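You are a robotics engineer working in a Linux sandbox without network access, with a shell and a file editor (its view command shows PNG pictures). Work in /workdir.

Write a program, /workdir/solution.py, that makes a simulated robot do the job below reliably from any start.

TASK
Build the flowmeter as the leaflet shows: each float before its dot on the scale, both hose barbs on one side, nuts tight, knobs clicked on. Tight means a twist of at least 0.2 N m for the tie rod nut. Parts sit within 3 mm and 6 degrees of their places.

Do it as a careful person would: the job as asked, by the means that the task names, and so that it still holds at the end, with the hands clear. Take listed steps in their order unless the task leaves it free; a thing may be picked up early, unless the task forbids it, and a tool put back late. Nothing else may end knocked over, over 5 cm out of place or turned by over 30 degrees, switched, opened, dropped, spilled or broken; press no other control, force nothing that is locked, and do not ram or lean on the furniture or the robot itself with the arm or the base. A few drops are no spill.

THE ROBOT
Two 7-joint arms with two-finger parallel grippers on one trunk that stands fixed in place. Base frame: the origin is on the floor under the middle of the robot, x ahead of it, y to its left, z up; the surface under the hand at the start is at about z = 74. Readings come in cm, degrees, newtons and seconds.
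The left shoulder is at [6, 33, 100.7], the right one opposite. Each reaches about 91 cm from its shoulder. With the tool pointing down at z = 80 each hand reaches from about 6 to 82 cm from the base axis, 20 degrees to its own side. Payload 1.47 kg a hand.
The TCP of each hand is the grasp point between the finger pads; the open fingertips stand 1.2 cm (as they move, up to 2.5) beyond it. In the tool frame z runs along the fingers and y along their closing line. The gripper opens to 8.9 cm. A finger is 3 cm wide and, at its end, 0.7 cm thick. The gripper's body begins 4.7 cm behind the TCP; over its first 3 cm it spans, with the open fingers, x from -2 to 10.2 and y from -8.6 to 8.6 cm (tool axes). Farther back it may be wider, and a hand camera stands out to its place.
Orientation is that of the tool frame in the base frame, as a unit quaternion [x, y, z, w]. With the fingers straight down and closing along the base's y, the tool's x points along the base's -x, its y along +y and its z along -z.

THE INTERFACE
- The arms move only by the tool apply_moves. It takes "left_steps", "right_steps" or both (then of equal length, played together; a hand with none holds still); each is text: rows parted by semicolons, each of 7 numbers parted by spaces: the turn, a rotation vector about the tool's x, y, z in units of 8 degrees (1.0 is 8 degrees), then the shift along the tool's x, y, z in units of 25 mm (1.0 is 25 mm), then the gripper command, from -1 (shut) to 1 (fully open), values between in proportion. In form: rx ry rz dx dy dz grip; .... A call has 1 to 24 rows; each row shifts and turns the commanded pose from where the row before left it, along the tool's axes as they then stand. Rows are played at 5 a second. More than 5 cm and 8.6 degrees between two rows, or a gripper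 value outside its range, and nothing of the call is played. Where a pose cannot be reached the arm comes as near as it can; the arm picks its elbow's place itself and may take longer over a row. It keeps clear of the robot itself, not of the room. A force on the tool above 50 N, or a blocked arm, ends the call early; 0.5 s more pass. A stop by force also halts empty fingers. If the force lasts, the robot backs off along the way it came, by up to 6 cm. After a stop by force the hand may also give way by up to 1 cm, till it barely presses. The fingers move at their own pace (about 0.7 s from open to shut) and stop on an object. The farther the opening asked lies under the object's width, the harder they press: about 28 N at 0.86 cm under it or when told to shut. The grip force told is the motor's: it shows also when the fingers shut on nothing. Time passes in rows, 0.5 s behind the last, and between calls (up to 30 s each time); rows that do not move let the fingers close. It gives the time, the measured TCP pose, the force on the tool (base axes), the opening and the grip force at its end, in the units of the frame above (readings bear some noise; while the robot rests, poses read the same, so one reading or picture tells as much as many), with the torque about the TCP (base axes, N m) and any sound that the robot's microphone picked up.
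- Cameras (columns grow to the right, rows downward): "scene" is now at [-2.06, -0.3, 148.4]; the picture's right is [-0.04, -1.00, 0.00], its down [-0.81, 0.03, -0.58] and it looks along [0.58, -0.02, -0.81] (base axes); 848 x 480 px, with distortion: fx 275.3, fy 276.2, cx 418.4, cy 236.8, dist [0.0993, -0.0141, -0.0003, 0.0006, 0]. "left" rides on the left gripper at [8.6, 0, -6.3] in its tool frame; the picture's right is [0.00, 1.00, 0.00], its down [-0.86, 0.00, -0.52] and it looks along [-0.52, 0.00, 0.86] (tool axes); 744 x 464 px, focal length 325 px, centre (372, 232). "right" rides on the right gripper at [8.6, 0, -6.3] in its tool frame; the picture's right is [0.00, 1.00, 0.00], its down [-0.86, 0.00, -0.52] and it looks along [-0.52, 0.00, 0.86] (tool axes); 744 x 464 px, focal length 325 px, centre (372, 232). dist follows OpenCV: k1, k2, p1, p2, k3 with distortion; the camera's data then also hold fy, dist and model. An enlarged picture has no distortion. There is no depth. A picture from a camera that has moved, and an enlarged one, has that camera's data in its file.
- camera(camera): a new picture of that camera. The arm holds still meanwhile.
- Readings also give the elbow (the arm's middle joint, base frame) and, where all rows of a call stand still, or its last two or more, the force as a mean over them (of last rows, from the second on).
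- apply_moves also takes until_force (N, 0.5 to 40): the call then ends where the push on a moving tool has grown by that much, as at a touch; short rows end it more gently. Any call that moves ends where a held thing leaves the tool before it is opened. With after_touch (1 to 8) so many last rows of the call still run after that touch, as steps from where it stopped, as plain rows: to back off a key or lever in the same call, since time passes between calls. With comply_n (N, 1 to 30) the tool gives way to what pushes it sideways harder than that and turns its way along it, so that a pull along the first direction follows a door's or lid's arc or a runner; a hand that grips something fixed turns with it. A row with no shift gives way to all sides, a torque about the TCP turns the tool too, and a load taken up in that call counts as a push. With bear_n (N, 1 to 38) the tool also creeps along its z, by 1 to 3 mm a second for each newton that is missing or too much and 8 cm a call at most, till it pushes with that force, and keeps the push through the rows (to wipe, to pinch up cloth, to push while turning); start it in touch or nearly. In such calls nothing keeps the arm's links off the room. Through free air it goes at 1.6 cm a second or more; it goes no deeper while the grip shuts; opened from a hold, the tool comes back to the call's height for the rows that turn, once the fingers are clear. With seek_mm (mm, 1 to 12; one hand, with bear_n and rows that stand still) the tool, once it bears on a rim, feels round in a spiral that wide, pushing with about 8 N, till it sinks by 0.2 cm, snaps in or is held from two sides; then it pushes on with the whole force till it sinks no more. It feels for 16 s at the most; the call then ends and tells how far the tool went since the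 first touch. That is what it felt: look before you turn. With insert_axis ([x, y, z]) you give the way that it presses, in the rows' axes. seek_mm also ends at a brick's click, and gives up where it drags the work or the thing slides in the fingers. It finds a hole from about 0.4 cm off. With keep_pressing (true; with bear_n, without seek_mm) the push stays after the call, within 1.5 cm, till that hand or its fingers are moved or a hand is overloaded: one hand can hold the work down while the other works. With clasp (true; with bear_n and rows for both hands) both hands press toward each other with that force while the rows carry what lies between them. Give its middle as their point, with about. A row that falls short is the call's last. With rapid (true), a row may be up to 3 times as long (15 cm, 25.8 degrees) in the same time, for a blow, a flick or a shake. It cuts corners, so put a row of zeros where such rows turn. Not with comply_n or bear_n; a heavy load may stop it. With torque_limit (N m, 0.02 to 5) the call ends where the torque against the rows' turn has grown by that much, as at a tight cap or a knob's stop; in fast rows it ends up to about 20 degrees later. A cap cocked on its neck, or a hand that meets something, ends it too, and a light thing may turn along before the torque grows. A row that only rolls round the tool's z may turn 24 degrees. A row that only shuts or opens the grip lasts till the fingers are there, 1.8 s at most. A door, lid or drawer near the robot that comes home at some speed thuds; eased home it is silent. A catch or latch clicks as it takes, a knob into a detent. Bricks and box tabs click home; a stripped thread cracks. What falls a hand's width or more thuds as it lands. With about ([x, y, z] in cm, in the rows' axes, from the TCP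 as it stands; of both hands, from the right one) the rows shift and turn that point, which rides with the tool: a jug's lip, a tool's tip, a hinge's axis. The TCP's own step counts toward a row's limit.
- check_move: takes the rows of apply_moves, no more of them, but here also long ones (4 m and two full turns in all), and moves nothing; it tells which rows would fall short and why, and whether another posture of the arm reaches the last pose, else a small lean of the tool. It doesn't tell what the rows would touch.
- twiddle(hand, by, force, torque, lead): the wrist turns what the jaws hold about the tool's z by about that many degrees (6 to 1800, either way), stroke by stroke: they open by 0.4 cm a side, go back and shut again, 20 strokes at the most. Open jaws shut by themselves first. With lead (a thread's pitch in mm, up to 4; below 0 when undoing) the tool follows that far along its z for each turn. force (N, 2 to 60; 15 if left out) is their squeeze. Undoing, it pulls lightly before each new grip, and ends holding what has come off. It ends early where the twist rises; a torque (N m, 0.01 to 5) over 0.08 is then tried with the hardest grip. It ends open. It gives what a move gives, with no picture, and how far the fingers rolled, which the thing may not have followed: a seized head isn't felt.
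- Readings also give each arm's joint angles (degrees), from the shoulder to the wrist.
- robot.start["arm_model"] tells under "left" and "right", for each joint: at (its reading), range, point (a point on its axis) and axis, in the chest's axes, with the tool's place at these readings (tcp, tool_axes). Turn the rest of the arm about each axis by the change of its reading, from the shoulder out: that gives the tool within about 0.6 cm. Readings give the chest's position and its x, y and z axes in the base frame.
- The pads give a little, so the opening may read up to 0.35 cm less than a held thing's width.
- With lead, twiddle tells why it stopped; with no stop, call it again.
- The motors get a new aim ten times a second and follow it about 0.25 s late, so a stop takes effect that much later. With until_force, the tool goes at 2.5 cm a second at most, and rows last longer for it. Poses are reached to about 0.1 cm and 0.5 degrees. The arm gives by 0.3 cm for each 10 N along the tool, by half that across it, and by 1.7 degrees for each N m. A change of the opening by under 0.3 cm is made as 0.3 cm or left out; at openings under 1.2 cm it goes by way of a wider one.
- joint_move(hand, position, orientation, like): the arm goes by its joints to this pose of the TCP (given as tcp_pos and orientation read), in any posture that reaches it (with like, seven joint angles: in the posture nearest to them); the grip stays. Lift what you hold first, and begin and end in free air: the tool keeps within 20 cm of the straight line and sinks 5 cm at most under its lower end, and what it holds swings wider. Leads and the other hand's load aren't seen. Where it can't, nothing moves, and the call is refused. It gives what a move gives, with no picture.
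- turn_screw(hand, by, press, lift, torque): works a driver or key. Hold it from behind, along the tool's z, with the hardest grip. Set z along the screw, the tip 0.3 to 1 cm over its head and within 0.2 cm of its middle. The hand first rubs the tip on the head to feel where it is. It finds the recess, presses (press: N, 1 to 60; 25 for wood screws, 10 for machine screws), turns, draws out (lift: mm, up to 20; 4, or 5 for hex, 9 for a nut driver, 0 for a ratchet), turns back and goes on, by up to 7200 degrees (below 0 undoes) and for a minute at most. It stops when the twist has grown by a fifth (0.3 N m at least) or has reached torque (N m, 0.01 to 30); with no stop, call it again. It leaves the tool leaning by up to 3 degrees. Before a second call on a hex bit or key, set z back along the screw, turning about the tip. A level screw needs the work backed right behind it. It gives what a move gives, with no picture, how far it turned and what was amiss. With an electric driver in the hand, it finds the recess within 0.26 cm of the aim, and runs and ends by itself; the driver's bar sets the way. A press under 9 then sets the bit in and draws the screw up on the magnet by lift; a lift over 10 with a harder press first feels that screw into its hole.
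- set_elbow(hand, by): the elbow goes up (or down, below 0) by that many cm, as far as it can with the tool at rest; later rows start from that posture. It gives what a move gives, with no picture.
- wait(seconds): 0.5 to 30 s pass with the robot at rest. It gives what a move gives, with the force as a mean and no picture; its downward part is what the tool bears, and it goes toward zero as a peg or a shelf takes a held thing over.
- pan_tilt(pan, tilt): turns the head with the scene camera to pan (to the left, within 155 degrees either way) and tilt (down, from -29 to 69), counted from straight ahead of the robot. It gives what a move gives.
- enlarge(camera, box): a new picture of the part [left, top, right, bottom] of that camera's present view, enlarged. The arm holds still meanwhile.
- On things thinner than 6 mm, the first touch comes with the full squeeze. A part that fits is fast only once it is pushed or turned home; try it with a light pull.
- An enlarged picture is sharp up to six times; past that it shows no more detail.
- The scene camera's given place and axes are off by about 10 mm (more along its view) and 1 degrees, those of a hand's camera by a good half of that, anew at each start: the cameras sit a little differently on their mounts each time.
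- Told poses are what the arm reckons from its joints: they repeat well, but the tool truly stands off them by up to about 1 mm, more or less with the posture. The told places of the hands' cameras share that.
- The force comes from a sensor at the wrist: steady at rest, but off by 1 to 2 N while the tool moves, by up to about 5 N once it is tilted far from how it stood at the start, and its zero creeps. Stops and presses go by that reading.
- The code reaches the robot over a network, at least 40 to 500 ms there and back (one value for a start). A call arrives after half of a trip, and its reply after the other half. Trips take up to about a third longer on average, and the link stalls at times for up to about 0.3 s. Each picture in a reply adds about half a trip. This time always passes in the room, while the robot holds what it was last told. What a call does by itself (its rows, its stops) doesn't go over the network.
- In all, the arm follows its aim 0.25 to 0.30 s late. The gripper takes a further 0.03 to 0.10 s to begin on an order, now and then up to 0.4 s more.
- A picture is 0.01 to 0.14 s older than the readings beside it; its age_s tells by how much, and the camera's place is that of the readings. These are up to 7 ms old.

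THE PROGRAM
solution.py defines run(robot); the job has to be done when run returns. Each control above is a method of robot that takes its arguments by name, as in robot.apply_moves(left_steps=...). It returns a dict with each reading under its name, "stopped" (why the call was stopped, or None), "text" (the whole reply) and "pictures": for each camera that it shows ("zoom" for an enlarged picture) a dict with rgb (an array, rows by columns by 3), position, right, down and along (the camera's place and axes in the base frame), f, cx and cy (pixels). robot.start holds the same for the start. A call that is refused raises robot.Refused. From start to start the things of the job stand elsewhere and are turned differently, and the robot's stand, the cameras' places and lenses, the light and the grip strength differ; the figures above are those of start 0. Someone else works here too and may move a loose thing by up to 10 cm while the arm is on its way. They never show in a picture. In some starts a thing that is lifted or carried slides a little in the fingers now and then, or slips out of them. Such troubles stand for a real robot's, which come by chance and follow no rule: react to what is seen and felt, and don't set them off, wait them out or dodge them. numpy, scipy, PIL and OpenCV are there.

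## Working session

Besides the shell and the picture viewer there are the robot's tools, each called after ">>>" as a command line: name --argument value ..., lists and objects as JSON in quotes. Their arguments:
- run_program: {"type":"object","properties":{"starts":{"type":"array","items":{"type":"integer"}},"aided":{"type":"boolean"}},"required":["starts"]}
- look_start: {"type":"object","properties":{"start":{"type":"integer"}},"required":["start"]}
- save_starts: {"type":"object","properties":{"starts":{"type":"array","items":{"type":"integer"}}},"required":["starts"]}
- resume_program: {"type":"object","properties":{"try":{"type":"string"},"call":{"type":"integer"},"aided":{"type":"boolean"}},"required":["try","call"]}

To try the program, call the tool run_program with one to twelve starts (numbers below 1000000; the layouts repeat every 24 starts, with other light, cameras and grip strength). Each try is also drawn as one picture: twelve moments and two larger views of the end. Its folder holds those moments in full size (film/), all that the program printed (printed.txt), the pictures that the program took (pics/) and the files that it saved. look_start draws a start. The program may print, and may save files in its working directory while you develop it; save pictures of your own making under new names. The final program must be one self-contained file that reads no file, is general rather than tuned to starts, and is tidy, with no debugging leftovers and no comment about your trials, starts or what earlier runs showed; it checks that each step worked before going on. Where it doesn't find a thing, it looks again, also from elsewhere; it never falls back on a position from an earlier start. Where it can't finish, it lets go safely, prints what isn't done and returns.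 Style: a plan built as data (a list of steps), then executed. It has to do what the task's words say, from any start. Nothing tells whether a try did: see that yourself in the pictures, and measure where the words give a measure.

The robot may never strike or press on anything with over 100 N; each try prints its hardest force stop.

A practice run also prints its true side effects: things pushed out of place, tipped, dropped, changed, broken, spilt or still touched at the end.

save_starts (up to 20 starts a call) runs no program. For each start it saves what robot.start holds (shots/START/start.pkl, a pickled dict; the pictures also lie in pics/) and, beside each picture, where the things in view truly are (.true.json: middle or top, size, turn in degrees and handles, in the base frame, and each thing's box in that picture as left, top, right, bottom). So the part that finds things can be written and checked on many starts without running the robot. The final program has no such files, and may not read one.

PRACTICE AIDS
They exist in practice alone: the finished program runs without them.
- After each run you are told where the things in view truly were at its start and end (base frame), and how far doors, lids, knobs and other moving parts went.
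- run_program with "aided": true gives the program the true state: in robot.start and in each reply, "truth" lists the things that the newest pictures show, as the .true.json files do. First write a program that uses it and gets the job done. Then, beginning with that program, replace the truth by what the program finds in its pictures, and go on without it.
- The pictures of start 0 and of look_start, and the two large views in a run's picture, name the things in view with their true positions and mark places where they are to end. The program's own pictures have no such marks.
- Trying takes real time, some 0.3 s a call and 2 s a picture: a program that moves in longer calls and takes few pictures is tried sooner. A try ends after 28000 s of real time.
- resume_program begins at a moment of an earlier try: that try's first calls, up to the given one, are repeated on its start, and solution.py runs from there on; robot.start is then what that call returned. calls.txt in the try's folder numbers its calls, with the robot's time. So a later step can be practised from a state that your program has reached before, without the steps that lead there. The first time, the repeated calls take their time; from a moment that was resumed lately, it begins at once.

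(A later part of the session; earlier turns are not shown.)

```bash
cd /workdir && cat src/04_finding.py
```

```text
# ---------------------------------------------------------------- finding things

CELL = 0.75
GROUND_SHAPE = (220, 320)
GROUND = grid(CELL * np.arange(GROUND_SHAPE[0]) - 35, CELL * np.arange(GROUND_SHAPE[1]) - 120, [TABLE])
FLAT_DOUBT = np.array([1.0, 1.0, 0, 0, 0, 3.0])


def placed(things):
    return [(thing.kind.shape, thing.pose) for thing in things]


class Relief:
    """A map of the height of the highest of some points within a margin."""
    STEP = CELL / 3

    def __init__(self, cloud, margin):
        self.heights = np.full(3 * np.array(GROUND_SHAPE), TABLE, np.float32)
        np.maximum.at(self.heights, self.cells(cloud), cloud[:, 2])
        self.heights = cv2.dilate(self.heights, disc(2 * margin / self.STEP))

    def cells(self, points):
        return tuple(np.clip((points[..., k] - GROUND[0, k]) / self.STEP + 0.5, 0, size - 1).astype(int)
                     for k, size in enumerate(self.heights.shape))

    def at(self, points):
        return self.heights[self.cells(points)]

    def lift(self, poses, points):
        """How far each pose must rise to bring all of the points that ride with it above the map."""
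        points = carry(poses, points)
        return (self.at(points) - points[..., 2]).max(1)


def likely_poses(views, kind, cells, count):
    """Poses on the given cells of the ground at which the colours best suit a large thing."""
    headings = np.arange(0, 360 / len(kind.headings), 6)
    scores = np.ones((len(headings), len(cells)))
    for points, colours in kind.patches:
        heights, layer = np.unique(points[:, 2], return_inverse=True)
        seen = np.array([[view.lookup(view.colours, GROUND + height * Z) for height in heights] for view in views])
        shares = ((((seen & colours) > 0).sum(0) + 0.12) / ((seen > 0).sum(0) + 0.3)).astype(np.float32)
        for score, heading in zip(scores, headings):
            steps = np.round(carry(turn(Z, heading), points) / CELL).astype(int)
            offsets = layer * len(GROUND) + steps[:, 0] * GROUND_SHAPE[1] + steps[:, 1]
            score *= np.take(shares, cells + offsets[:, None], mode="clip").mean(0)
    poses = []
    for _ in range(count):
        way, cell = np.unravel_index(np.argmax(scores), scores.shape)
        poses.append(flat(*GROUND[cells[cell]], headings[way]))
        near = np.linalg.norm(GROUND[cells] - GROUND[cells[cell]], axis=1) < 2.5
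        scores[np.ix_(np.abs(wrap(headings - headings[way])) < 20, near)] = 0
    return poses


def showing(views, kind, pose):
    """In how many of the views, in shares, a thing shows the colour that tells which way round it stands."""
    points, colours = kind.tell
    return sum(((view.lookup(view.picture.colours, carry(pose, points)) & colours) > 0).mean() for view in views)


def without_glare(colours):
    """The colours, with the white patches that shine on brass counted as gold."""
    count, labels = cv2.connectedComponents((colours == WHITE).astype(np.uint8))
    grown = cv2.dilate(labels.astype(np.float32), np.ones((9, 9))).astype(int)
    ring = (grown > 0) & (labels == 0)
    gold = (colours == GOLD) * (1 + 5 * binary_fill_holes(labels))
    golden = np.bincount(grown[ring], gold[ring], count) / (np.bincount(grown[ring], minlength=count) + 1)
    return np.where(golden[labels] > 0.3, GOLD, colours).astype(np.uint8)


def blobs(view):
    """The small round parts that stand out from the table, each as (thing standing upright, pixels of its hull)."""
    found, colours = [], without_glare(view.colours)
    grain = int(max(1, 0.12 * view.scale(view.at_height(view.size / 2, TABLE))))
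    for colour in (GREEN, BLUE, RED, GOLD, NEUTRAL):
        mask = cv2.morphologyEx(((colours & colour) > 0).astype(np.uint8), cv2.MORPH_OPEN, disc(2), iterations=grain)
        for contour in cv2.findContours(mask, cv2.RETR_EXTERNAL, cv2.CHAIN_APPROX_SIMPLE)[0]:
            hull = cv2.convexHull(contour)
            moments = cv2.moments(hull)
            if moments["m00"] < 10:
                continue
            pixel = np.array([moments["m10"], moments["m01"]]) / moments["m00"]
            brightness = view.picture.tint[cv2.fillConvexPoly(np.zeros_like(mask), hull, 1) > 0, 2].mean()
            hue = colour if colour != NEUTRAL else WHITE if brightness > view.picture.table[2] - 0.25 else DARK
            things = [Thing(kind, frame(view.at_height(pixel, TABLE + kind.shape.middle[2]) - kind.shape.middle))
                      for kind in SMALL if kind.colour == hue]
            area = moments["m00"] + cv2.arcLength(hull, True) / 2
            misfits = [np.log(area / cv2.contourArea(cv2.convexHull(view.project(
                carry(thing.pose, thing.kind.shape.hulls[0])).astype(np.float32)))) for thing in things]
            best = int(np.argmin(np.abs(misfits)))
            thing, scale = things[best], view.scale(things[best].middle)
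            if not -0.9 < misfits[best] < 0.9 or scale < 3.5:
                continue
            rim = np.vstack([segment(a, b, 2)[0] for a, b in zip(hull[:, 0], np.roll(hull[:, 0], 1, 0))])
            ring = view.at_height(rim + unit(rim - pixel) * (2 + 0.6 * scale), TABLE)
            sharp = view.nearest_edges(rim, unit(rim - pixel), 3)[1].mean()
            if (view.lookup(view.colours, ring) == TAN).mean() > 0.55 and sharp > 0.35:
                found.append((thing, hull))
                blank = pixel + (hull[:, 0] - pixel) * 1.2 + unit(hull[:, 0] - pixel) * 2
                cv2.fillConvexPoly(colours, np.round(blank).astype(np.int32), 0)
    return found


def resting(kind, stance, x, y, heading=0.0):
    """The pose of a round part that stands (0), lies (90) or stands on its head (180) with its middle over x, y."""
    height = kind.shape.high[0] if stance == 90 else kind.shape.middle[2]
    return flat(x, y, TABLE + height, heading) @ turn(Y, stance) @ frame(-kind.shape.middle)


def stance_of(pose):
    return 90 * round(angle_between(pose[:3, 2], Z) / 90)


def examine(view, thing, hull):
    """Which part a blob in a close view is, and how it rests. Gives the kind and the fit, or two Nones."""
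    blob = cv2.fillConvexPoly(np.zeros(view.size[::-1], np.uint8), hull, 1) > 0
    pixel, results = view.project(thing.middle), []

    def overlap(kind, pose):
        covered = view.silhouette([(kind.shape, pose)])
        return (covered & blob).sum() / (covered | blob).sum()

    for kind in (kind for kind in SMALL if kind.colour == thing.kind.colour):
        for stance, odds in ((0, 0.03), (180, 0.0), (90, -0.03)):
            spot = view.at_height(pixel, carry(resting(kind, stance, 0, 0), kind.shape.middle)[2])[:2]
            guesses = [resting(kind, stance, *spot, heading) for heading in range(0, 360 if stance == 90 else 1, 20)]
            guess = max(guesses, key=lambda pose: overlap(kind, pose))
            if overlap(kind, guess) < 0.35:
                continue
            pivot = frame(carry(guess, kind.shape.middle))
            for flip in (0, 180) if stance == 90 else (0,):
                start = pivot @ turn(Z, flip) @ inverse(pivot) @ guess
                found = fit([view], kind.shape, start, (0.6, 0.6, 0, 0, 0, 16 * (stance == 90)),
                            (0, 0, 0.08, 0, 0, 0), pivot, tries=2)
                results.append((found.merit + 0.4 * overlap(kind, found.pose) + odds, kind, found))
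    return max(results, key=lambda result: result[0], default=(0, None, None))[1:]


def tinted(view, colour, scale, decoys):
    """The pixels of that colour that no decoy covers. Dark ones are those that are darker than their surroundings."""
    picture = view.picture
    mask = without_glare(picture.classify(1.4 if colour == BLUE else 1.0)) == colour
    if colour == DARK:
        hollow = cv2.morphologyEx(picture.tint[..., 2].copy(), cv2.MORPH_BLACKHAT, np.ones((int(3.2 * scale),) * 2))
        mask = (picture.colours & NEUTRAL > 0) & (hollow > 0.4)
    mask = (mask & ~view.silhouette(view.screens + decoys, round(0.25 * scale))).astype(np.uint8)
    return cv2.morphologyEx(mask, cv2.MORPH_OPEN, disc(1.3 * scale)) if colour == DARK else mask


def crossing(views, colour, decoys, points):
    """The one of the points at which all the views show that colour, or None."""
    sure = np.ones(len(points))
    for view in views:
        scale = np.median(view.scale(points))
        sure *= view.lookup(cv2.GaussianBlur(tinted(view, colour, scale, decoys).astype(np.float32), (0, 0),
                                             0.7 * scale), points)
    log("crossing", sure.max() ** (1 / len(views)), points[np.argmax(sure)])  # DEV
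    return points[np.argmax(sure)] if sure.max() > 0.04 ** len(views) else None


def tumbles(step):
    """Turns that point the z axis every way, about that many degrees apart."""
    return np.array([turn(Z, heading) @ turn(Y, tilt) for tilt in spaced(0, 180, step)
                     for heading in spaced(0, 360, step / (np.sin(np.radians(tilt)) + 1e-3))[1:]])


def fit_fallen(views, kind, point):
    """The pose of a round part that has its beacon near the point and may lie any way."""
    shape, step = kind.shape, 23 if kind.colour else 5

    def foot(poses):
        return carry(poses, shape.cloud)[..., 2].min(-1) - TABLE

    def anyhow(guess):
        found = fit(views, shape, guess, (0.25, 0.25, 0.25, 0.6 * step, 0.6 * step, 0), tries=1)
        return replace(found, support=found.support - max(0, -foot(found.pose) - 0.1))

    def on_table(guess):
        stance, middle = stance_of(guess), carry(guess, shape.middle)
        guess = resting(kind, stance, *middle[:2], heading_of(guess[:3, 2]))
        found = fit(views, shape, guess, (0.6, 0.6, 0, 0, 0, 10 * (stance == 90)), (0, 0, 0.08, 0, 0, 0),
                    frame(carry(guess, shape.middle)), tries=2)
        return replace(found, support=found.support + 0.05)

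    poses = frame(point) @ tumbles(step) @ shift(z=-kind.beacon[1])
    if kind.tell:
        poses = poses[foot(poses) > min(-1.2, foot(poses).max() - 0.1)]
        band = np.array([[showing(views, kind, pose @ shift(z=z)) for z in (-1.3, 0, 1.3)] for pose in poses])
        poses = poses[np.argsort(band @ (0.5, -1, 0.5))[:120]]
    motions = nudges(grid(*[spaced(-0.6, 0.6, 0.3)] * 3, [0], [0], [0]))
    scores = np.array([sum(edge_scores(view, shape, pose, motions, round(0.15 * view.scale(point))) for view in views)
                       for pose in poses])
    guesses = [poses[index] @ motions[np.argmax(scores[index])] for index in np.argsort(-scores.max(1))[:7]]
    fits = sorted(map(anyhow, guesses), key=lambda found: -found.support)[:2]
    fits += [anyhow(found.pose @ shift(z=shape.high[2]) @ turn(X, 180)) for found in fits]
    fits += [on_table(found.pose) for found in fits if foot(found.pose) < 0.7]
    log("fallen", kind.name, *[(round(f.support, 2), round(angle_between(f.pose[:3, 2], Z))) for f in fits])  # DEV
    best = max(fits, key=lambda found: found.merit)
    axis, tilt = best.pose[:3, 2], angle_between(best.pose[:3, 2], Z)
    tilt = 180 * round(tilt / 180) if abs(tilt - 90) > 90 - 0.3 * step else tilt
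    middle = flat(*carry(best.pose, shape.middle), heading_of(axis))
    return replace(best, pose=middle @ turn(Y, tilt) @ frame(-shape.middle))


def straight_edges(view, near):
    """The straight edges that a view shows around a point, each as the rays to its two ends."""
    ends = view.picture.lines
    middles = view.at_height(ends.mean(1), TABLE + 4)
    keep = ((np.linalg.norm(ends[:, 0] - ends[:, 1], axis=1) > 2.2 * view.scale(middles))
            & (np.linalg.norm((middles - near)[:, :2], axis=1) < 25) & (view.lookup(view.colours, middles) > 0))
    return view.at_height(ends[keep], TABLE) - view.eye


def edges_in_space(views, near):
    """The straight edges that two of the views agree on, each as its two ends."""
    def meeting(eye, rays, other_eye, normals):
        return eye + rays * ((normals @ (other_eye - eye))[:, None] / np.einsum("nij,nj->ni", rays, normals))[..., None]

    found = []
    for (eye, rays), (other_eye, others) in combinations([(view.eye, straight_edges(view, near)) for view in views], 2):
        normals, other_normals = (unit(np.cross(pairs[:, 0], pairs[:, 1])) for pairs in (rays, others))
        a, b = np.nonzero(np.abs(normals @ other_normals.T) < 0.99)
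        ends = np.stack([meeting(eye, rays[a], other_eye, other_normals[b]),
                         meeting(other_eye, others[b], eye, normals[a])], axis=1)
        way = unit(ends[:, 0, 1] - ends[:, 0, 0])
        marks = np.sort(np.einsum("nkij,nj->nki", ends - ends[:, :1, :1], way), axis=2)
        shared = np.column_stack([marks[..., 0].max(1), marks[..., 1].min(1)])
        keep = (shared[:, 1] - shared[:, 0] > 2.2) & (np.abs(ends[..., 2] - TABLE - 9).max((1, 2)) < 9.6)
        found.append((ends[:, 0, :1] + shared[..., None] * way[:, None])[keep])
    return np.concatenate(found)


def line_scores(views, ends):
    """How well the views show each of these straight edges."""
    points, scores = ends[..., :1, :] + spaced(0.05, 0.95, 0.13)[:, None] * np.diff(ends, axis=-2), []
    for view in views:
        pixels = view.project(points)
        way = np.round(heading_of(pixels[..., -1:, :] - pixels[..., :1, :]) / 22.5 + 4).astype(int) % 8
        pixels = np.round(pixels).astype(int)
        inside = view.inside(pixels)
        strength = view.picture.edge_maps(2)[way, pixels[..., 1] * inside, pixels[..., 0] * inside]
        scores.append((strength * inside).mean(-1, dtype=float))
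    return np.mean(scores, axis=0)


def clearest_edges(views, near, known):
    """The longest and clearest of the straight edges around a point that are not part of a known shape."""
    edges = edges_in_space(views, near)
    edges = edges[known.distance(edges).max(1) > 0.6]
    lengths = np.linalg.norm(edges[:, 0] - edges[:, 1], axis=1)
    return edges[np.argsort(-line_scores(views, edges) ** 3 * lengths)[:70]]


def landings(last):
    """Where the middle part of a plate's bottom edge may land if it falls from a pose."""
    edge = carry(last, grid((-3, 3), [0], [0])) * (1, 1, 0)
    across = unit(np.cross(edge[1] - edge[0], Z))
    return edge + (grid(spaced(-4, 4, 0.4), TABLE + np.array([0, 0.6, 1.15, DECK - 0.7, DECK])) @ [across, Z])[:, None]


def tumbled_poses(views, kind, edges, near, known):
    """Poses that lay an edge of a plate or block along one of the edges, the likeliest first."""
    box, scored = kind.shape.solids[0], []
    corners = grid(*zip(box.low, box.high))
    outline = np.array([corners[[a, a | bit]] for a in range(8) for bit in (1, 2, 4) if not a & bit])
    outline = outline[np.linalg.norm(outline[:, 0] - outline[:, 1], axis=1) > 1].reshape(-1, 3)
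    for start, end in edges:
        spare = abs(box.high[0] - np.linalg.norm(end - start) / 2) + 0.3
        along = flat(*(start + end) / 2, heading_of(end - start)) @ turn(Y, angle_between(end - start, Z) - 90)
        poses = along @ nudges(grid(spaced(-spare, spare, 0.4), [0], [0], range(-180, 180, 4), [0], [0]))
< truncated lines 274-281 >
...entry[0]):
        cloud = carry(pose, kind.shape.cloud)
        gap = min(known.distance(cloud).min(), cloud[:, 2].min() - TABLE)
        if abs(gap) < 1 and np.linalg.norm(middles - cloud.mean(0), axis=1).min() > 0.8:
            middles.append(cloud.mean(0))
            yield pose


def variants(kind, pose):
    """The poses that put the box of a plate or block in much the same place. The block is tried level, too."""
    box = kind.shape.solids[0]
    middle, size = (box.low + box.high) / 2, box.high - box.low
    roll = (np.degrees(np.arctan2(*pose[2, 1:3])) + 45) % 90 - 45
    return [pose @ frame(middle) @ turn(X, angle) @ frame(rotation=rotation) @ frame(-middle)
            for angle in ((0, -roll) if kind is BLOCK and abs(roll) > 4 else (0,))
            for rotation in Rotation.create_group("O").as_matrix() if np.abs(np.abs(rotation) @ size - size).max() < 1]


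def fit_tumbled(views, kind, last, bench):
    """The pose of a plate or block that may lie any way near its last pose, among other things. None if none shows.

    Of poses that look alike, the one counts that the thing has come to by the shortest way.
    """
    def refined(guess, tries=1):
        return covering(fit(clear, kind.shape if kind is BLOCK else SLAB, guess, (0.3, 0.3, 0.3, 3, 2, 2), tries=tries))

    def covering(found):
        return replace(found, support=found.support * min(1, 1.25 * cover(found.pose)))

    def cover(pose):
        """How much of the table behind a plate in that pose is hidden by something other than the second plate."""
        if kind is BLOCK:
            return 1
        points, covered = carry(pose, kind.shape.cloud), [np.full(len(kind.shape.cloud) // 3, 0.65)]
        for view in clear:
            behind = view.at_height(view.project(points), TABLE)
            bare = (view.lookup(view.colours, behind) > 0) & (bench.inland(behind) > 0)
            covered.append(view.lookup(view.picture.chill, behind[bare]) > 0.02)
        reach = 4.5 if abs(pose[2, 1]) < 0.05 else 1.2
        taken = any(np.linalg.norm(thing.middle - points.mean(0)) < reach for thing in others if thing.kind in PLATES)
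        return np.concatenate(covered).mean() * (not taken)

    def likelihood(found):
        facing = [view for view in views if kind.tell and carry(inverse(found.pose), view.eye)[1] < -3 or kind is BLOCK]
        shown = showing(facing, kind, found.pose) - 0.2 * len(facing) if facing else 0
        swung = angle_between(found.pose[:3, 0], last[:3, 0])
        return found.merit + 0.2 * shown - 0.002 * swung - np.dot(apart(last, found.pose), (0.002, 0.0005))

    near, fits = carry(last, kind.shape.middle), []
    others = bench.near(np.append(near[:2], TABLE))
    known = joined(placed(others or bench.things))
    clear, wide = ([view.behind(placed(things)) for view in views] for things in (others, bench.loose(LEAFLET)))
    sets = [clearest_edges(some, near, known) for some in (clear, wide)] + [landings(last)] * (kind in PLATES)
    for edges in sets:
        guesses = (pose for pose in tumbled_poses(views, kind, edges, near, known) if cover(pose) > 0.55)
        fits += [refined(guess, 2) for guess in islice(guesses, 5 if kind is BLOCK else 3)]
    if not fits:
        return None
    log("tumbled", *[(round(float(f.support), 2), f.tested, round(float(cover(f.pose)), 2), carry(f.pose, kind.shape.middle)) for f in fits])  # DEV
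    best = max(fits, key=lambda found: found.merit)
    for _ in range(2):
        best = max(map(refined, variants(kind, refined(best.pose, 4).pose)), key=likelihood)
    best = prefer(best, refined(best.pose, 4), 0)
    part = Thing(kind, best.pose)
    if kind in PLATES and slant(part) > 70 and part.middle[2] < TABLE + 1.3:
        lying = fit(clear, SLAB, laid(part, spot_of(part)), (0.6, 0.6, 0, 0, 0, 4), pivot=spot_of(part))
        return prefer(covering(lying), best, 0.05)
    return best


def rim_around(top):
    """The lines around the cells of a table's top. What bulges out of a straight end is no part of the table."""
    border = binary_fill_holes(top) & ~binary_erosion(binary_fill_holes(top))
    points = GROUND[border.ravel(), :2]
    lines = ConvexHull(points).equations
    front = lines[np.argmax((np.abs(points @ lines[:, :2].T + lines[:, 2]) < CELL).sum(0))]
    for outward in np.outer((1, -1), (-front[1], front[0])):
        marks = np.sort(points @ outward)[::-1]
        straight = marks[12:-12][marks[:-24] - marks[24:] < CELL]
        if len(straight) and marks[0] - straight[0] < 30:
            lines = np.vstack([lines, (*outward, -straight[0])])
    return lines


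class Bench:
    """What is known of the table and of the things on it."""

    def __init__(self):
        self.things = []
        self.bare = np.zeros(len(GROUND), bool)
        self.green = np.zeros(len(GROUND), bool)  # where a neighbouring table's mat shows
        self.rim = np.array([[0, 0, 1e3]])
        self.dots = {}  # for each column, the float that the scale's dot asks for
        self.last = {}  # for each kind, the pose in which one was last lost sight of

    def one(self, kind):
        return next((thing for thing in self.things if thing.kind is kind), None)

    def strays(self, kind):
        return [thing for thing in self.things if thing.kind is kind and not thing.seat]

    def loose(self, kind):
        return [thing for thing in self.strays(kind) if not any(other.lost for other in (thing, thing.on) if other)]

    def count(self, kind):
        return len(self.loose(kind)) + sum(thing.kind is kind for thing in self.things if thing.seat)

    def occupant(self, seat):
        return next((thing for thing in self.things if thing.seat and thing.seat.place == seat.place), None)

    def forget(self, *things):
        self.last.update({thing.kind: thing.pose for thing in things})
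        self.things = [thing for thing in self.things if thing not in things]

    def riders(self, thing):
        return [other for other in self.things if other.on is thing]

    def near(self, point):
        return [thing for thing in self.things if np.linalg.norm(thing.middle - point) < 25 + thing.kind.shape.radius]

    def small_at(self, point):
        return [thing for thing in self.things if thing.kind.colour and not thing.on
                and np.linalg.norm(thing.middle - point) < 1.6]

    def whole(self, thing):
        """The shape of a thing together with all that stands on it."""
        return joined([(shape, inverse(thing.pose) @ pose) for shape, pose in placed([thing, *self.riders(thing)])])

    def move(self, thing, pose):
        for rider in self.riders(thing):
            rider.pose = pose @ inverse(thing.pose) @ rider.pose
        thing.pose, thing.lost = pose, False

    def inland(self, points):
        """How far inside the table's rim each point lies."""
        return -(points[..., :2] @ self.rim[:, :2].T + self.rim[:, 2]).max(-1)

    def edge_at(self, point):
        """The nearest place on the rim, as a level pose whose x points outward."""
        side = self.rim[np.argmax(self.rim @ (*point[:2], 1))]
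        return flat(*point[:2], TABLE, heading_of(side)) @ shift(self.inland(point))

    def free_edges(self):
        """Places all along the rim, except on a side where another table adjoins."""
        inland = self.inland(GROUND)
        edges = np.array([self.edge_at(point) for point in GROUND[np.abs(inland) < CELL / 2][::4]])
        mat = GROUND[self.green & (inland < -0.5)]
        return edges[edges[:, :3, 0] @ self.edge_at(np.median(mat, axis=0))[:3, 0] < 0.5] if len(mat) > 30 else edges

    def note_rim(self, view, edge):
        """Corrects the rim from a close view of a place on it. Tells how much farther out it is."""
        across = spaced(-4, 4, 0.1)
        seen = view.lookup(view.colours, carry(edge, grid(across, spaced(-15, 15, 1), [0]))).reshape(len(across), -1)
        usable = (seen > 0).all(0) & (seen[:10] == TAN).all(0) & (seen[-10:] != TAN).all(0)
        if usable.sum() < 4:
            self.update([view])
            raise Setback("the table's edge is not where it seemed")
        beyond = np.median(across[(seen[:, usable] == TAN).sum(0)])
        self.rim[self.rim[:, :2] @ edge[:2, 0] > 0.95, 2] -= beyond
        return beyond

    def cloud(self, without=()):
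        return np.vstack([np.zeros((0, 3))] + [carry(thing.pose, thing.kind.shape.cloud)
                                               for thing in self.things if thing not in without])

    def update(self, views):
        """Takes in wide views of the table as it is now."""
        for view in views:
            seen = view.lookup(view.colours, GROUND) * (view.scale(GROUND) > 3.5)
            self.bare |= seen == TAN
            self.green |= seen == GREEN
        solid = cv2.morphologyEx(self.bare.reshape(GROUND_SHAPE).astype(np.uint8), cv2.MORPH_OPEN, np.ones((5, 5)))
        _, labels, stats, _ = cv2.connectedComponentsWithStats(solid)
        if len(stats) < 2:
            return
        self.rim = rim_around(labels == 1 + np.argmax(stats[1:, cv2.CC_STAT_AREA]))
        for kind in LARGE:
            self.locate(kind, views)
        for view in views:
            self.note_small(view)
        if self.loose(SCALE) and not self.dots:
            self.read_scale(self.one(SCALE), views)

    def read_scale(self, scale, views):
        seen = np.array([view.lookup(view.picture.colours, carry(scale.pose, DOTS + offset))
                         for view in views for offset in grid((-0.3, 0, 0.3), [0], (-0.3, 0, 0.3))])
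        votes = np.array([(seen == kind.colour).sum(0) for kind in FLOATS])
        if votes.max(0).min() >= 4 and len(set(votes.argmax(0))) == len(FLOATS):
            self.dots = {x: FLOATS[index] for x, index in zip(COLUMNS, votes.argmax(0))}

    def locate(self, kind, views):
        """Confirms a large thing where it was, or else searches for it."""
        known = self.one(kind)
        if known and known.seat:
            return
        others = [thing for thing in self.things if not thing.kind.colour and not thing.lost
                  and known not in (thing, thing.on or thing)]
        views = [view.behind(placed(others)) for view in views]
        full = [(kind.shape, np.eye(4))] + [(held.shape, pose) for held, pose in kind.holds]
        shape = self.whole(known) if known else joined(full)
        if known and not known.lost:
            found = fit(views, shape, known.pose, FLAT_DOUBT / 2, tries=1)
            if found.support > 0.5 and found.tested > 150:
                self.move(known, found.pose)
            if found.support > 0.4 or found.tested < 150:
                return
            known.lost = True
        fits = []
        for guess in likely_poses(views, kind, np.flatnonzero(self.inland(GROUND) > -3), 3):
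            rough = fit(views, shape, guess, 1.5 * FLAT_DOUBT, tries=2)
            fits += [fit(views, shape, rough.pose @ turn(Z, heading), FLAT_DOUBT / 2, tries=1)
                     for heading in kind.headings[1:] if not kind.tell] + [rough]
            if max(found.support for found in fits) > 0.7:
                break
        found = max(fits, key=lambda found: found.support * min(1, found.tested / 150))
        lead = showing(views, kind, found.pose) - showing(views, kind, found.pose @ turn(Z, 180)) if kind.tell else 1
        log("locate", kind.name, *fits, round(lead, 2))  # DEV
        if found.support < 0.5 or found.tested < 150 or abs(lead) < 0.45:
            return
        pose = found.pose @ turn(Z, 180 * (lead < 0))
        if known:
            self.move(known, pose)
        else:
            thing = Thing(kind, pose)
            self.things += [thing] + [Thing(held, pose @ place, thing) for held, place in kind.holds]

    def decoys(self, kind):
        """What is known and might be taken for a fallen part of that kind, as (shape, pose) pairs."""
        pairs = []
        for thing in self.things:
            solids = thing.kind.shape.solids
            if thing.kind in (BASE, RACK, STAND, BLOCK):
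                solids = [solid for solid in solids if not isinstance(solid, Box)]
            doubtful = thing.kind.colour and not thing.seat and self.count(thing.kind) > STOCK[thing.kind]
            if solids and (thing.kind is kind or not doubtful):
                pairs.append((Shape(solids), thing.pose))
        return pairs

    def suspects(self, view, kind):
        """The points at which a wide view shows patches that may be fallen parts of that kind."""
        scale = view.scale(view.at_height(view.size / 2, TABLE))
        mask = tinted(view, kind.beacon[0], scale, self.decoys(kind))
        _, _, stats, pixels = cv2.connectedComponentsWithStats(cv2.morphologyEx(mask, cv2.MORPH_CLOSE, disc(scale / 2)))
        relief, found = Relief(self.cloud(), 0.5), []
        for area, pixel in zip(stats[1:, cv2.CC_STAT_AREA], pixels[1:]):
            ray = np.array([view.at_height(pixel, height) for height in spaced(TABLE + 19, TABLE, 0.25)])
            point = ray[np.argmax(ray[:, 2] < relief.at(ray) + 1)]
            area /= view.scale(point) ** 2
            if (0.6 if kind.colour else 0.12) < area < 14 and self.inland(point) > 0:
                found.append(point)
        return found

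    def add_fallen(self, kind, pose):
        """Notes a fallen part in place of whatever it has been taken for."""
        part = Thing(kind, pose, fallen=True)
        self.things = [thing for thing in self.things if thing.seat or not thing.kind.colour
                       or kind.shape.distance(carry(inverse(pose), thing.middle)) > 0.4]
        cloud = carry(pose, kind.shape.cloud)
        part.on = next((thing for thing in self.things if thing.kind in LARGE[1:] and not thing.on
                        and thing.kind.shape.distance(carry(inverse(thing.pose), cloud)).min() < 1), None)
        self.things.append(part)
        return part

    def note_small(self, view):
        """Forgets the small parts whose places the view shows bare, and notes those that it shows. Gives its blobs."""
        view = view.behind(placed(thing for thing in self.things if not thing.kind.colour and not thing.lost))
        found = [(thing, hull) for thing, hull in blobs(view) if self.inland(thing.middle) > 0.5]
        for thing in [thing for thing in self.things if thing.kind.colour and not thing.on]:
            core = thing.middle + grid((-0.3, 0, 0.3), (-0.3, 0, 0.3), [0])
            if (view.lookup(view.colours, core) == TAN).all() and view.scale(thing.middle) > 3.5:
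                self.forget(thing)
        noted = []
        for thing, hull in found:
            same = self.small_at(thing.middle)
            if not (same and same[0].kind.colour == thing.kind.colour
                    and (same[0].lost or np.linalg.norm(same[0].middle - thing.middle) < 0.6)):
                self.forget(*same)
                self.things.append(thing)
                same = [thing]
            noted.append((same[0], hull))
        return noted
```

```bash
cd /workdir && cat dev/fake.py; cat dev/t33.py; cat dev/t35.py; cat build.py
```

```text
exec(open('/workdir/dev/common.py').read())
KINDS={k.name:k for k in SMALL+LARGE}
class FakeArm:
    def __init__(s,S,h):
        s.side=h; s.chain=Chain(S['arm_model'][h],frame(S['chest position'],np.array(S['chest axes']).T)); s.posture=np.array([0,10,0,100,0,80,0.]); s.aim=s.chain.forward(s.posture[None])[0][0]; s.parked=True; s.load=None
def layout(n):
    L,rim=pickle.load(open('/workdir/tmp/benches.pkl','rb'))[n]; B=Bench(); B.rim=rim; B.bare=B.inland(GROUND)>0
    for name,p in L:
        k=KINDS[name]; t=Thing(k,p)
        if k.colour and any(o.kind.colour and np.linalg.norm(o.middle-t.middle)<2 for o in B.things): continue
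        B.things+=[t]+[Thing(h,p@q,t) for h,q in k.holds]
    S=shot(n); return B,[FakeArm(S,h) for h in('left','right')]
def plot(B,arms,extra=(),title=''):
    s=4; im=np.full((100*s,150*s,3),255,np.uint8); P=lambda p:np.round(np.stack([(75-p[...,1])*s,(90-p[...,0])*s],-1)).astype(np.int32)
    for u in P(GROUND[B.inland(GROUND)>0]): cv2.circle(im,tuple(map(int,u)),2,(235,225,200),-1)
    for a in arms:
        for r in(62,66): cv2.circle(im,tuple(map(int,P(a.chain.shoulder))),r*s,(200,200,255),1)
        cv2.circle(im,tuple(map(int,P(a.chain.shoulder))),10*s,(100,100,100),1)
    for t in B.things:
        col=tuple(map(int,PAL[t.kind.colour])) if t.kind.colour not in(0,WHITE) else (120,120,120)
        for h in t.kind.shape.hulls: cv2.polylines(im,[cv2.convexHull(P(carry(t.pose,h)))],True,col,1,cv2.LINE_AA)
    for sh,p,col in extra:
        for h in sh.hulls: cv2.polylines(im,[cv2.convexHull(P(carry(p,h)))],True,col,1,cv2.LINE_AA)
    cv2.putText(im,title,(5,40),0,.7,(0,0,0),1); return im
class FakeRobot:
    class Refused(Exception): pass
    def __init__(s,start): s.start=start
def cell_at(R,call,st='end'):
    """a Builder with the readings after that call and the state named (or that of a picture call)"""
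    S=dict(R.r['start']); b=Builder(FakeRobot(S))
    for c in R.calls[:call]: b.link.readings.update(c['reply'])
    full=R.states['end']; _load(b,full)
    if st!='end':
        d=R.states[st] if isinstance(st,str) else R.calls[st-1]['state']; bare=b.bench.bare; _load(b,d); b.bench.bare=bare
        for a,l in zip(b.arms,d['loads']): a.load=l and Thing(_KINDS[l[0]],l[1])
    for a in b.arms: a.aim=a.pose
    return b
exec(open('/workdir/dev/fake.py').read())
R=Run('034_start141'); b=cell_at(R,402); _B[0]=b; _LOGGING[0]=True
P=b.planner; th=b.bench.one(SCALE); base=b.bench.one(BASE); seat=[s.seat for s in PLAN if s.name=='scale plate'][0]; goal=seat_goal(seat,base.pose)
space, start, end = P.space(th), Site.of_thing(th), Site.of_goal(goal, th.kind)
n=0
for cost,held,begin,endp in grips(th,goal,TABLE):
    p=endp[0]
    if lean_of(p)>24 or abs(wrap(heading_of(p[:3,0])-96))>20: continue
    tips=carry(p,fingers(end.opening).corners)[:,2].min()
    g=[(round(float(fingers(end.opening).distance(carry(inverse(p)@t.pose,t.kind.shape.cloud)).min()),2),t.kind.name) for t in b.bench.things if t is not th]
    h=[(round(float(BODY.distance(carry(inverse(p)@t.pose,t.kind.shape.cloud)).min()),2),t.kind.name) for t in b.bench.things if t is not th]
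    print(np.round(held[:3,3],1),round(lean_of(p)),round(p[2,2],2),np.round(p[:3,2],2),min(g),min(h), np.isfinite(start.rate(b.arms[1],begin,[])[1]).any())
exec(open('/workdir/dev/fake.py').read())
R=Run('034_start154'); ims=[]
for c in (223,226,229):
    v=R.view(c); b=state(R,c); f=[t for t in b.bench.things if t.kind.name=='gold float'][0]
    ims+=[draw(v,placed([f])),PAL[v.picture.classify(1.5)]]
    px=np.round(v.project(carry(f.pose,f.kind.shape.cloud))).astype(int); t=v.picture.tint[px[:,1],px[:,0]]-v.picture.table; print(np.percentile(t,(10,50,90),axis=0))
R=Run('034_start149')
cs=[c for c in sorted(R.files) if 388<c<450 and R.calls[c-1]['control']=='enlarge']
for c in (cs[0],cs[2],cs[-2],cs[-1]): ims.append(over(R,c,min(k for k in R.files if k>c)) if 0 else over(R,c))
save('t35',ims,2,600)
"""build.py [final] [first=STEP] [last=STEP] [skip=a,b] [from=RUNDIR]"""
import glob,sys,pickle,base64,zlib,re
o=dict(a.split('=') if '=' in a else (a,1) for a in sys.argv[1:])
s=''.join(open(f).read() for f in sorted(glob.glob('/workdir/src/[0-9]*.py')))
if 'final' in o:
    s=s.replace("    steps = begin(builder, PLAN)  # DEV\n","").replace("for step in steps:","for step in PLAN:").replace("enumerate(steps)","enumerate(PLAN)")
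    s=''.join(l for l in s.splitlines(True) if not l.rstrip().endswith('# DEV'))
else:
    res=None
    if 'from' in o:
        d=pickle.load(open(glob.glob('/workdir/runs/'+o['from']+'*/rec.pkl')[0],'rb'))['states'][o['first']]; res=base64.b64encode(zlib.compress(pickle.dumps(d))).decode(); print('resume at call',d['calls'])
    s+=open('/workdir/dev/hooks.py').read()+'RESUME, FIRST, LAST, SKIP = %r, %r, %r, %r\n'%(res,o.get('first'),o.get('last'),[k for k in o.get('skip','').split(',') if k])
if 'with' in o:
    s+=''.join(open('/workdir/dev/%s.py'%k).read() for k in o['with'].split(','))
open('/workdir/solution.py','w').write(s); compile(s,'s','exec'); print(len(s.splitlines()),'lines')
```

```bash
cd /workdir && cat src/02_parts.py; cat runs/034_start132/printed.txt; grep -n "locate\|dots" runs/034_start132/log.txt | head -40
```

```text
# ---------------------------------------------------------------- the things of the job, and the gripper

TABLE = 74.0
TAN, GREY, DARK, WHITE, GREEN, BLUE, RED, GOLD = (1 << k for k in range(8))
NEUTRAL = GREY | DARK | WHITE
COLUMNS, RODS, SLOT = (-3.8, 0.0, 3.8), (-8.0, 8.0), 2.7
FLOOR, DECK, SHOULDER, ROD_TOP = 2.2, 3.6, 13.3, 16.5


@dataclass(eq=False)
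class Kind:
    """A sort of thing. Its frame lies at the middle of its bottom; x points to a barb, y to the back."""
    name: str
    shape: Shape
    colour: int = 0           # of a small round part
    patches: tuple = ()       # (points, colours) by which a large thing is searched
    tell: tuple = ()          # (points, colours) that tell which way round it stands
    headings: tuple = (0,)    # turns about z that leave its outline much the same
    holds: tuple = ()         # (kind, pose) of what stands in it at first
    width: float = 0.0        # between the fingers
    opening: float = 0.0      # the opening with which it is approached
    release: float = 0.0      # the opening that lets it go, and approaches it where room is short
    zone: tuple = (0.0, 0.0)  # the heights between which it is held
    offsets: tuple = (0.0,)   # the places along x where it may be held
    round: bool = True

    @property
    def beacon(self):
        """The colour by which a fallen round part is searched, and the height on its axis at which that shows."""
        return (self.colour, self.shape.middle[2]) if self.colour else (BLUE, self.shape.high[2] - 0.3)


@dataclass(eq=False)
class Thing:
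    kind: Kind
    pose: np.ndarray
    on: "Thing" = None    # what it stands in or on, if not the table
    seat: "Seat" = None   # where it has been built in
    lost: bool = False    # it has not turned out to be where it was seen
    fallen: bool = False  # it has been measured as it lies, from two sides

    @property
    def middle(self):
        return carry(self.pose, self.kind.shape.middle)


@dataclass(eq=False)
class Seat:
    """A place for a part. Heights count from the table."""
    kind: Kind
    place: tuple         # where the part ends up, in the base's frame
    mouth: float         # the height at which it meets what takes it
    level: float         # the fingers stay above this height...
    rim: float = np.inf  # ...within this distance of the part's axis
    into: Kind = None    # the part that takes it, if not the base
    drop: float = 0.0    # how far above its end it is let go
    lean: float = 70.0   # how far the hand may lean
    firm: bool = True    # whether it is lowered until it bears on something
    push: float = 8.0    # the force at which the lowering ends


def around(half_length, half_width, sides=slice(None)):
    """Points on the table in front of a footprint, at its ends and behind it."""
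    along, across = spaced(-half_length, half_length, 2.5), spaced(-half_width, half_width, 2.5)
    rows = [grid(along, [-half_width - 1.2], [0]), grid([-half_length - 1.5, half_length + 1.5], across, [0]),
            grid(along, [half_width + 1.2], [0])]
    return np.vstack(rows[sides])


def turned(name, profile, colour, **options):
    return Kind(name, Shape([Lathe(profile)]), colour, **options)


def plate_kind(name, clear, marks=(), tell=()):
    return Kind(name, Shape([Box((-5.5, 5.5), (-0.2, 0.2), (0, 10.6), clear=clear)], marks), tell=tell, round=False,
                width=0.4, opening=2.0, release=1.0, zone=(8.7, 10.6),
                offsets=(-2.7, -2.3, -1.9, -1.5, -1.1, 1.1, 1.5, 1.9, 2.3, 2.7))


ALONG_X = turn(Y, 90)
BASE = Kind("base", Shape(
    [Box((-10.48, 10.48), (-4.97, 4.97), (0, 1.15)), Box((-9.5, 9.5), (-3.4, 3.4), (1.15, DECK))]
    + [Lathe([(0, DECK), (0.89, DECK), (0.89, SHOULDER), (0.4, SHOULDER), (0.4, 16.25), (0.3, ROD_TOP), (0, ROD_TOP)],
             shift(x)) for x in RODS]
    + [cylinder(0.4, 9.5, 11.5, shift(z=2.4) @ ALONG_X, edged=False, clear=True)],
    [Ring(radius, shift(x, 0, DECK - depth)) for x in COLUMNS for radius, depth in ((1.56, 0), (1.41, 0.16))]
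    + [oblong((-5.6, 5.6), (y - 0.385, y + 0.385), shift(z=DECK)) for y in (-SLOT, SLOT)]),
    patches=((grid(spaced(-9, 9, 3), (-2.6, 0, 2.6), [DECK]), NEUTRAL),
             (grid(spaced(-9.7, 9.7, 4), (-4.3, 4.3), [1.15]), GREY | DARK),
             (grid(RODS, [0], (6, 9, 12)), DARK), (around(10.5, 5.5), TAN)),
    tell=(grid((10.2, 10.6, 11.0), [0], (2.4, 2.55)), GOLD), headings=(0, 180))
BLOCK = Kind("valve block", Shape(
    [Box((-9.48, 9.48), (-1.59, 1.59), (0, 2.4))]
    + [Lathe([(0, 2.4), (0.8, 2.4), (0.8, 2.82), (0.295, 2.82), (0.295, 3.68), (0.19, 3.8), (0, 3.8)], shift(x))
       for x in COLUMNS]
    + [cylinder(0.4, 9.5, 11.5, shift(z=1.2) @ ALONG_X, edged=False, clear=True)],
    [Ring(0.445, shift(x, 0, 2.4)) for x in RODS]),
    patches=((grid(spaced(-8.7, 8.7, 2), (-1, 1), [2.4]), NEUTRAL | GOLD), (grid(COLUMNS, (-0.5, 0.5), [2.8]), GOLD),
             (around(10, 2.2), TAN)),
    tell=(grid((10.2, 10.6, 11.0), [0], (1.2, 1.35)), GOLD), headings=(0, 180),
    width=3.2, opening=4.4, release=4.0, zone=(0.4, 2.4), offsets=(0.0, -2.0, 2.0), round=False)
DOTS = grid(COLUMNS, [-0.2], [9.55])
SCALE = plate_kind("scale plate", False, tell=(DOTS, BLUE | RED | GOLD))
GUARD = plate_kind("tube guard", True, [Line((-5.2, -0.2, 0), (-5.2, -0.2, 10.2), (5.2, -0.2, 10.2), (5.2, -0.2, 0))])
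PLATES, SLAB = (SCALE, GUARD), SCALE.shape
TUBE = Kind("flow tube", Shape(
    [cylinder(0.99, 0, 8.9), cylinder(1.0, 8.9, 10.5, edged=False, clear=True)],
    [Ring(1.0, shift(z=height)) for height in (2.0, 2.52, 10.0, 10.39)]),
    tell=(grid((-0.3, 0.3), (-0.3, 0.3), [2.26]), WHITE), width=2.0, opening=4.0, release=2.8, zone=(8.0, 10.5))
ROD = Kind("tie rod", Shape([cylinder(0.89, DECK, SHOULDER), cylinder(0.4, SHOULDER, ROD_TOP)]),
           width=1.79, opening=4.2, release=4.2, zone=(10.6, SHOULDER))
CUP = turned("seal cup", [(0.4, 0), (1.376, 0), (1.376, 2.3), (1.18, 2.3), (1.035, 2.16), (1.035, 0.4), (0.4, 0.4)],
             GREEN, width=1.9, opening=4.2, release=3.3, zone=(0.2, 2.3))
FLOATS = [turned(f"{name} float", [(0, 0), (0.38, 0), (0.6, 0.39), (0.6, 2.12), (0.5, 2.22), (0, 2.22)],
                 colour, width=1.2, opening=2.6, release=1.8, zone=(0.45, 2.1))
          for name, colour in (("blue", BLUE), ("red", RED), ("gold", GOLD))]
STOP = turned("float stop", [(0, 0), (0.52, 0), (0.68, 0.12), (0.68, 0.7), (1, 0.7), (1, 1.6), (0.8, 1.8), (0, 1.8)],
              WHITE, width=2.0, opening=3.6, release=2.8, zone=(0.7, 1.6))
NUT = turned("nut", [(0.53, 0), (0.76, 0), (0.82, 0.39), (1.27, 0.39), (1.27, 1.39), (0.476, 1.39), (0.42, 0.1)],
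             GOLD, width=2.55, opening=4.1, release=3.4, zone=(0.39, 1.39))
KNOB = turned("knob", [(0.4, 0), (0.973, 0), (0.973, 1.53), (0.853, 1.69), (0, 1.69), (0, 1.1), (0.4, 1.1)],
              DARK, width=2.0, opening=3.6, release=2.8, zone=(0.2, 1.53))
SMALL = [CUP, *FLOATS, STOP, NUT, KNOB]

PEGS = [shift(x, 6.5, 1.5) for x in (-6.5, 0, 6.5)]
RACK = Kind("rack", Shape(
    [Box((-9.5, 9.5), (-9.5, 9.5), (0, 1.5))] + [cylinder(0.65, 0, 2.4, peg, edged=False, clear=True) for peg in PEGS],
    [Ring(0.63, shift(x, y, 1.5)) for x in (-6.5, 0, 6.5) for y in (-7.0, -0.5)]),
    patches=((grid(spaced(-8.5, 8.5, 3), spaced(-8.5, 8.5, 3), [1.5]), GREY | DARK), (around(9.5, 9.5), TAN)),
    headings=(0, 90, 180, 270), holds=tuple((TUBE, peg) for peg in PEGS))
STAND = Kind("stand", Shape(
    [Box((-6, 6), (-4, 4), (0, 0.6))]
    + [Box((-6, 6), (side * inner, side * outer), (0.6, 2.4)) for side in (-1, 1)
       for inner, outer in ((1.6, 2.54), (3.08, 4))]),
    patches=((grid(spaced(-5, 5, 2.5), (-3.5, -1.5, 0.5), [2]), GREY | DARK),
             (grid((-4.8, -2, 2, 4.8), [2.6], (7.5, 9, 10.5)), WHITE | GREY), (around(6, 4), TAN)),
    tell=(np.vstack([DOTS + (x, 2.8, 0.6) for x in (-0.3, 0, 0.3)]), BLUE | RED | GOLD),
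    holds=((GUARD, shift(0, -2.8, 0.6)), (SCALE, shift(0, 2.8, 0.6))))
BOARD = turn(X, 60)
LEAFLET = Kind("leaflet", Shape(
    [Box((-21.2, 21.2), (0, 30.4), (-0.3, 0), BOARD), Box((-21.2, 21.2), (15, 19.5), (0, 25), edged=False, clear=True),
     Box((-21.2, 21.2), (7, 15), (0, 11), edged=False, clear=True)],
    [oblong((5.6, 19.5), (1.3, 7.85), BOARD)]),
    patches=((carry(BOARD, grid((-20.4, -10, 0, 10, 20.4), (0.6, 9, 18.5, 27.5), [0])), WHITE),
             (carry(BOARD, grid(spaced(6.5, 18.5, 3), (2, 7), [0])), GREY | DARK),
             (grid(spaced(-20, 20, 4), [-1.5], [0]), TAN), (grid((-23.5, 23.5), (1, 4, 7), [0]), TAN)))
LARGE = [LEAFLET, RACK, BASE, STAND, BLOCK]
STOCK = {BASE: 1, LEAFLET: 1, CUP: 3, TUBE: 3, STOP: 3, GUARD: 1, SCALE: 1, BLOCK: 1, NUT: 2, KNOB: 3,
         **{kind: 1 for kind in FLOATS}}

FULL_OPENING = 8.87
BODY = Shape([Box((-2.7, 2.7), (-5.2, 5.2), (-9, -4.7)), Box((-3.7, 3.7), (-5.3, 5.3), (-18, -9)),
              cylinder(4.6, -30, -18), Box((-5.5, -3), (-1.7, 1.7), (-12, -8.3)),
              Box((3, 8.5), (-1, 1), (-12.3, -8)), Box((7.5, 11.1), (-1.4, 1.4), (-9.8, -6.3))])
FINGERS_DOWN = turn(Y, 180)
MOUNT = frame((8.6, 0, -6.3), np.column_stack([Y, unit((-0.856, 0, -0.517)), unit((-0.517, 0, 0.856))]))


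def fingertip(opening):
    """How far the fingertips stand beyond the TCP."""
    return np.sqrt(5.41 ** 2 - (opening / 2 - 0.92) ** 2) - 2.89


@lru_cache(maxsize=64)
def fingers(opening):
    """The fingers and their links, marked where the hand's own camera sees sharp edges."""
    tip, half, solids, marks = fingertip(opening), opening / 2, [], []
    for side in (-1, 1):
        at = shift(0, side * half, tip)
        solids += [Box((-x, x), (side * inner, side * outer), zs, at, edged=False) for x, inner, outer, zs in (
            (1.57, 0, 0.7, (-4.1, 0)), (0.85, 0.7, 1.35, (-4.1, -0.9)), (1.35, 0.2, 2.4, (-5.3, -3.9)),
            (1.35, 0.2, min(5.2 - 0.05 * opening, 8.6 - half), (-8.5 - tip, -5.1)))]
        marks += [Line(*[(x, side * y, z) for x, y, z in line], pose=at) for line in (
            ((1.574, 0.7, -0.5), (1.574, 0.7, -3.6)), ((1.454, 0.25, -0.143), (1.454, 0.6, -0.143)),
            ((1.457, 0, -0.7), (1.457, 0, -3.4)), ((-1.457, 0, -0.7), (-1.457, 0, -3.4)),
            ((1, 0, -0.17), (-1, 0, -0.17)))]
    return Shape(solids, marks)


[223 567s] float 1: the dots on the scale cannot be read
[242 627s] float 1: the dots on the scale cannot be read
[260 686s] float 1: the dots on the scale cannot be read
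[278 744s] float 1: the dots on the scale cannot be read
[296 801s] float 1: the dots on the scale cannot be read
[315 856s] float 1: the dots on the scale cannot be read
[334 913s] float 1: the dots on the scale cannot be read
[353 968s] float 1: the dots on the scale cannot be read
[372 1024s] float 1: the dots on the scale cannot be read
[390 1081s] float 1: the dots on the scale cannot be read
[409 1133s] float 1: the dots on the scale cannot be read
[426 1180s] float 1: the dots on the scale cannot be read
[428 1189s] Not done: float 1, float 2, float 3, float stop 1, float stop 2, float stop 3, tube guard, scale plate, valve block, nut 1, nut 2, knob 1, knob 2, knob 3, stand back
[428 1189s] END cpu 340
2:   [6 6s] locate leaflet sup 0.63/259 sup 0.26/389 sup 0.36/264 1
3:   [6 6s] locate rack sup 0.33/806 sup 0.32/883 sup 0.59/828 sup 0.42/679 sup 0.40/878 sup 0.59/827 sup 0.43/678 sup 0.33/805 sup 0.27/889 sup 0.44/829 sup 0.37/673 sup 0.30/796 1
4:   [6 6s] locate base sup 0.50/944 sup 0.36/951 sup 0.35/874 1.17
5:   [6 6s] locate stand sup 0.48/772 sup 0.07/336 sup 0.04/285 0.0
6:   [6 6s] locate valve block sup 0.58/613 sup 0.34/607 sup 0.42/611 -0.5
7:   [10 27s] locate stand sup 0.53/1201 sup 0.11/502 sup 0.03/685 0.0
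8:   [14 42s] locate stand sup 0.53/1201 sup 0.11/502 sup 0.03/685 0.0
9:   [16 48s] locate stand sup 0.49/1770 sup 0.07/619 sup 0.04/737 0.0
10:   [19 57s] locate stand sup 0.53/1788 sup 0.07/619 sup 0.04/737 0.56
103:!! [223 567s] float 1: the dots on the scale cannot be read
104:!! [242 627s] float 1: the dots on the scale cannot be read
105:!! [260 686s] float 1: the dots on the scale cannot be read
106:!! [278 744s] float 1: the dots on the scale cannot be read
107:!! [296 801s] float 1: the dots on the scale cannot be read
108:!! [315 856s] float 1: the dots on the scale cannot be read
109:!! [334 913s] float 1: the dots on the scale cannot be read
110:!! [353 968s] float 1: the dots on the scale cannot be read
111:!! [372 1024s] float 1: the dots on the scale cannot be read
112:!! [390 1081s] float 1: the dots on the scale cannot be read
113:!! [409 1133s] float 1: the dots on the scale cannot be read
114:!! [426 1180s] float 1: the dots on the scale cannot be read
```

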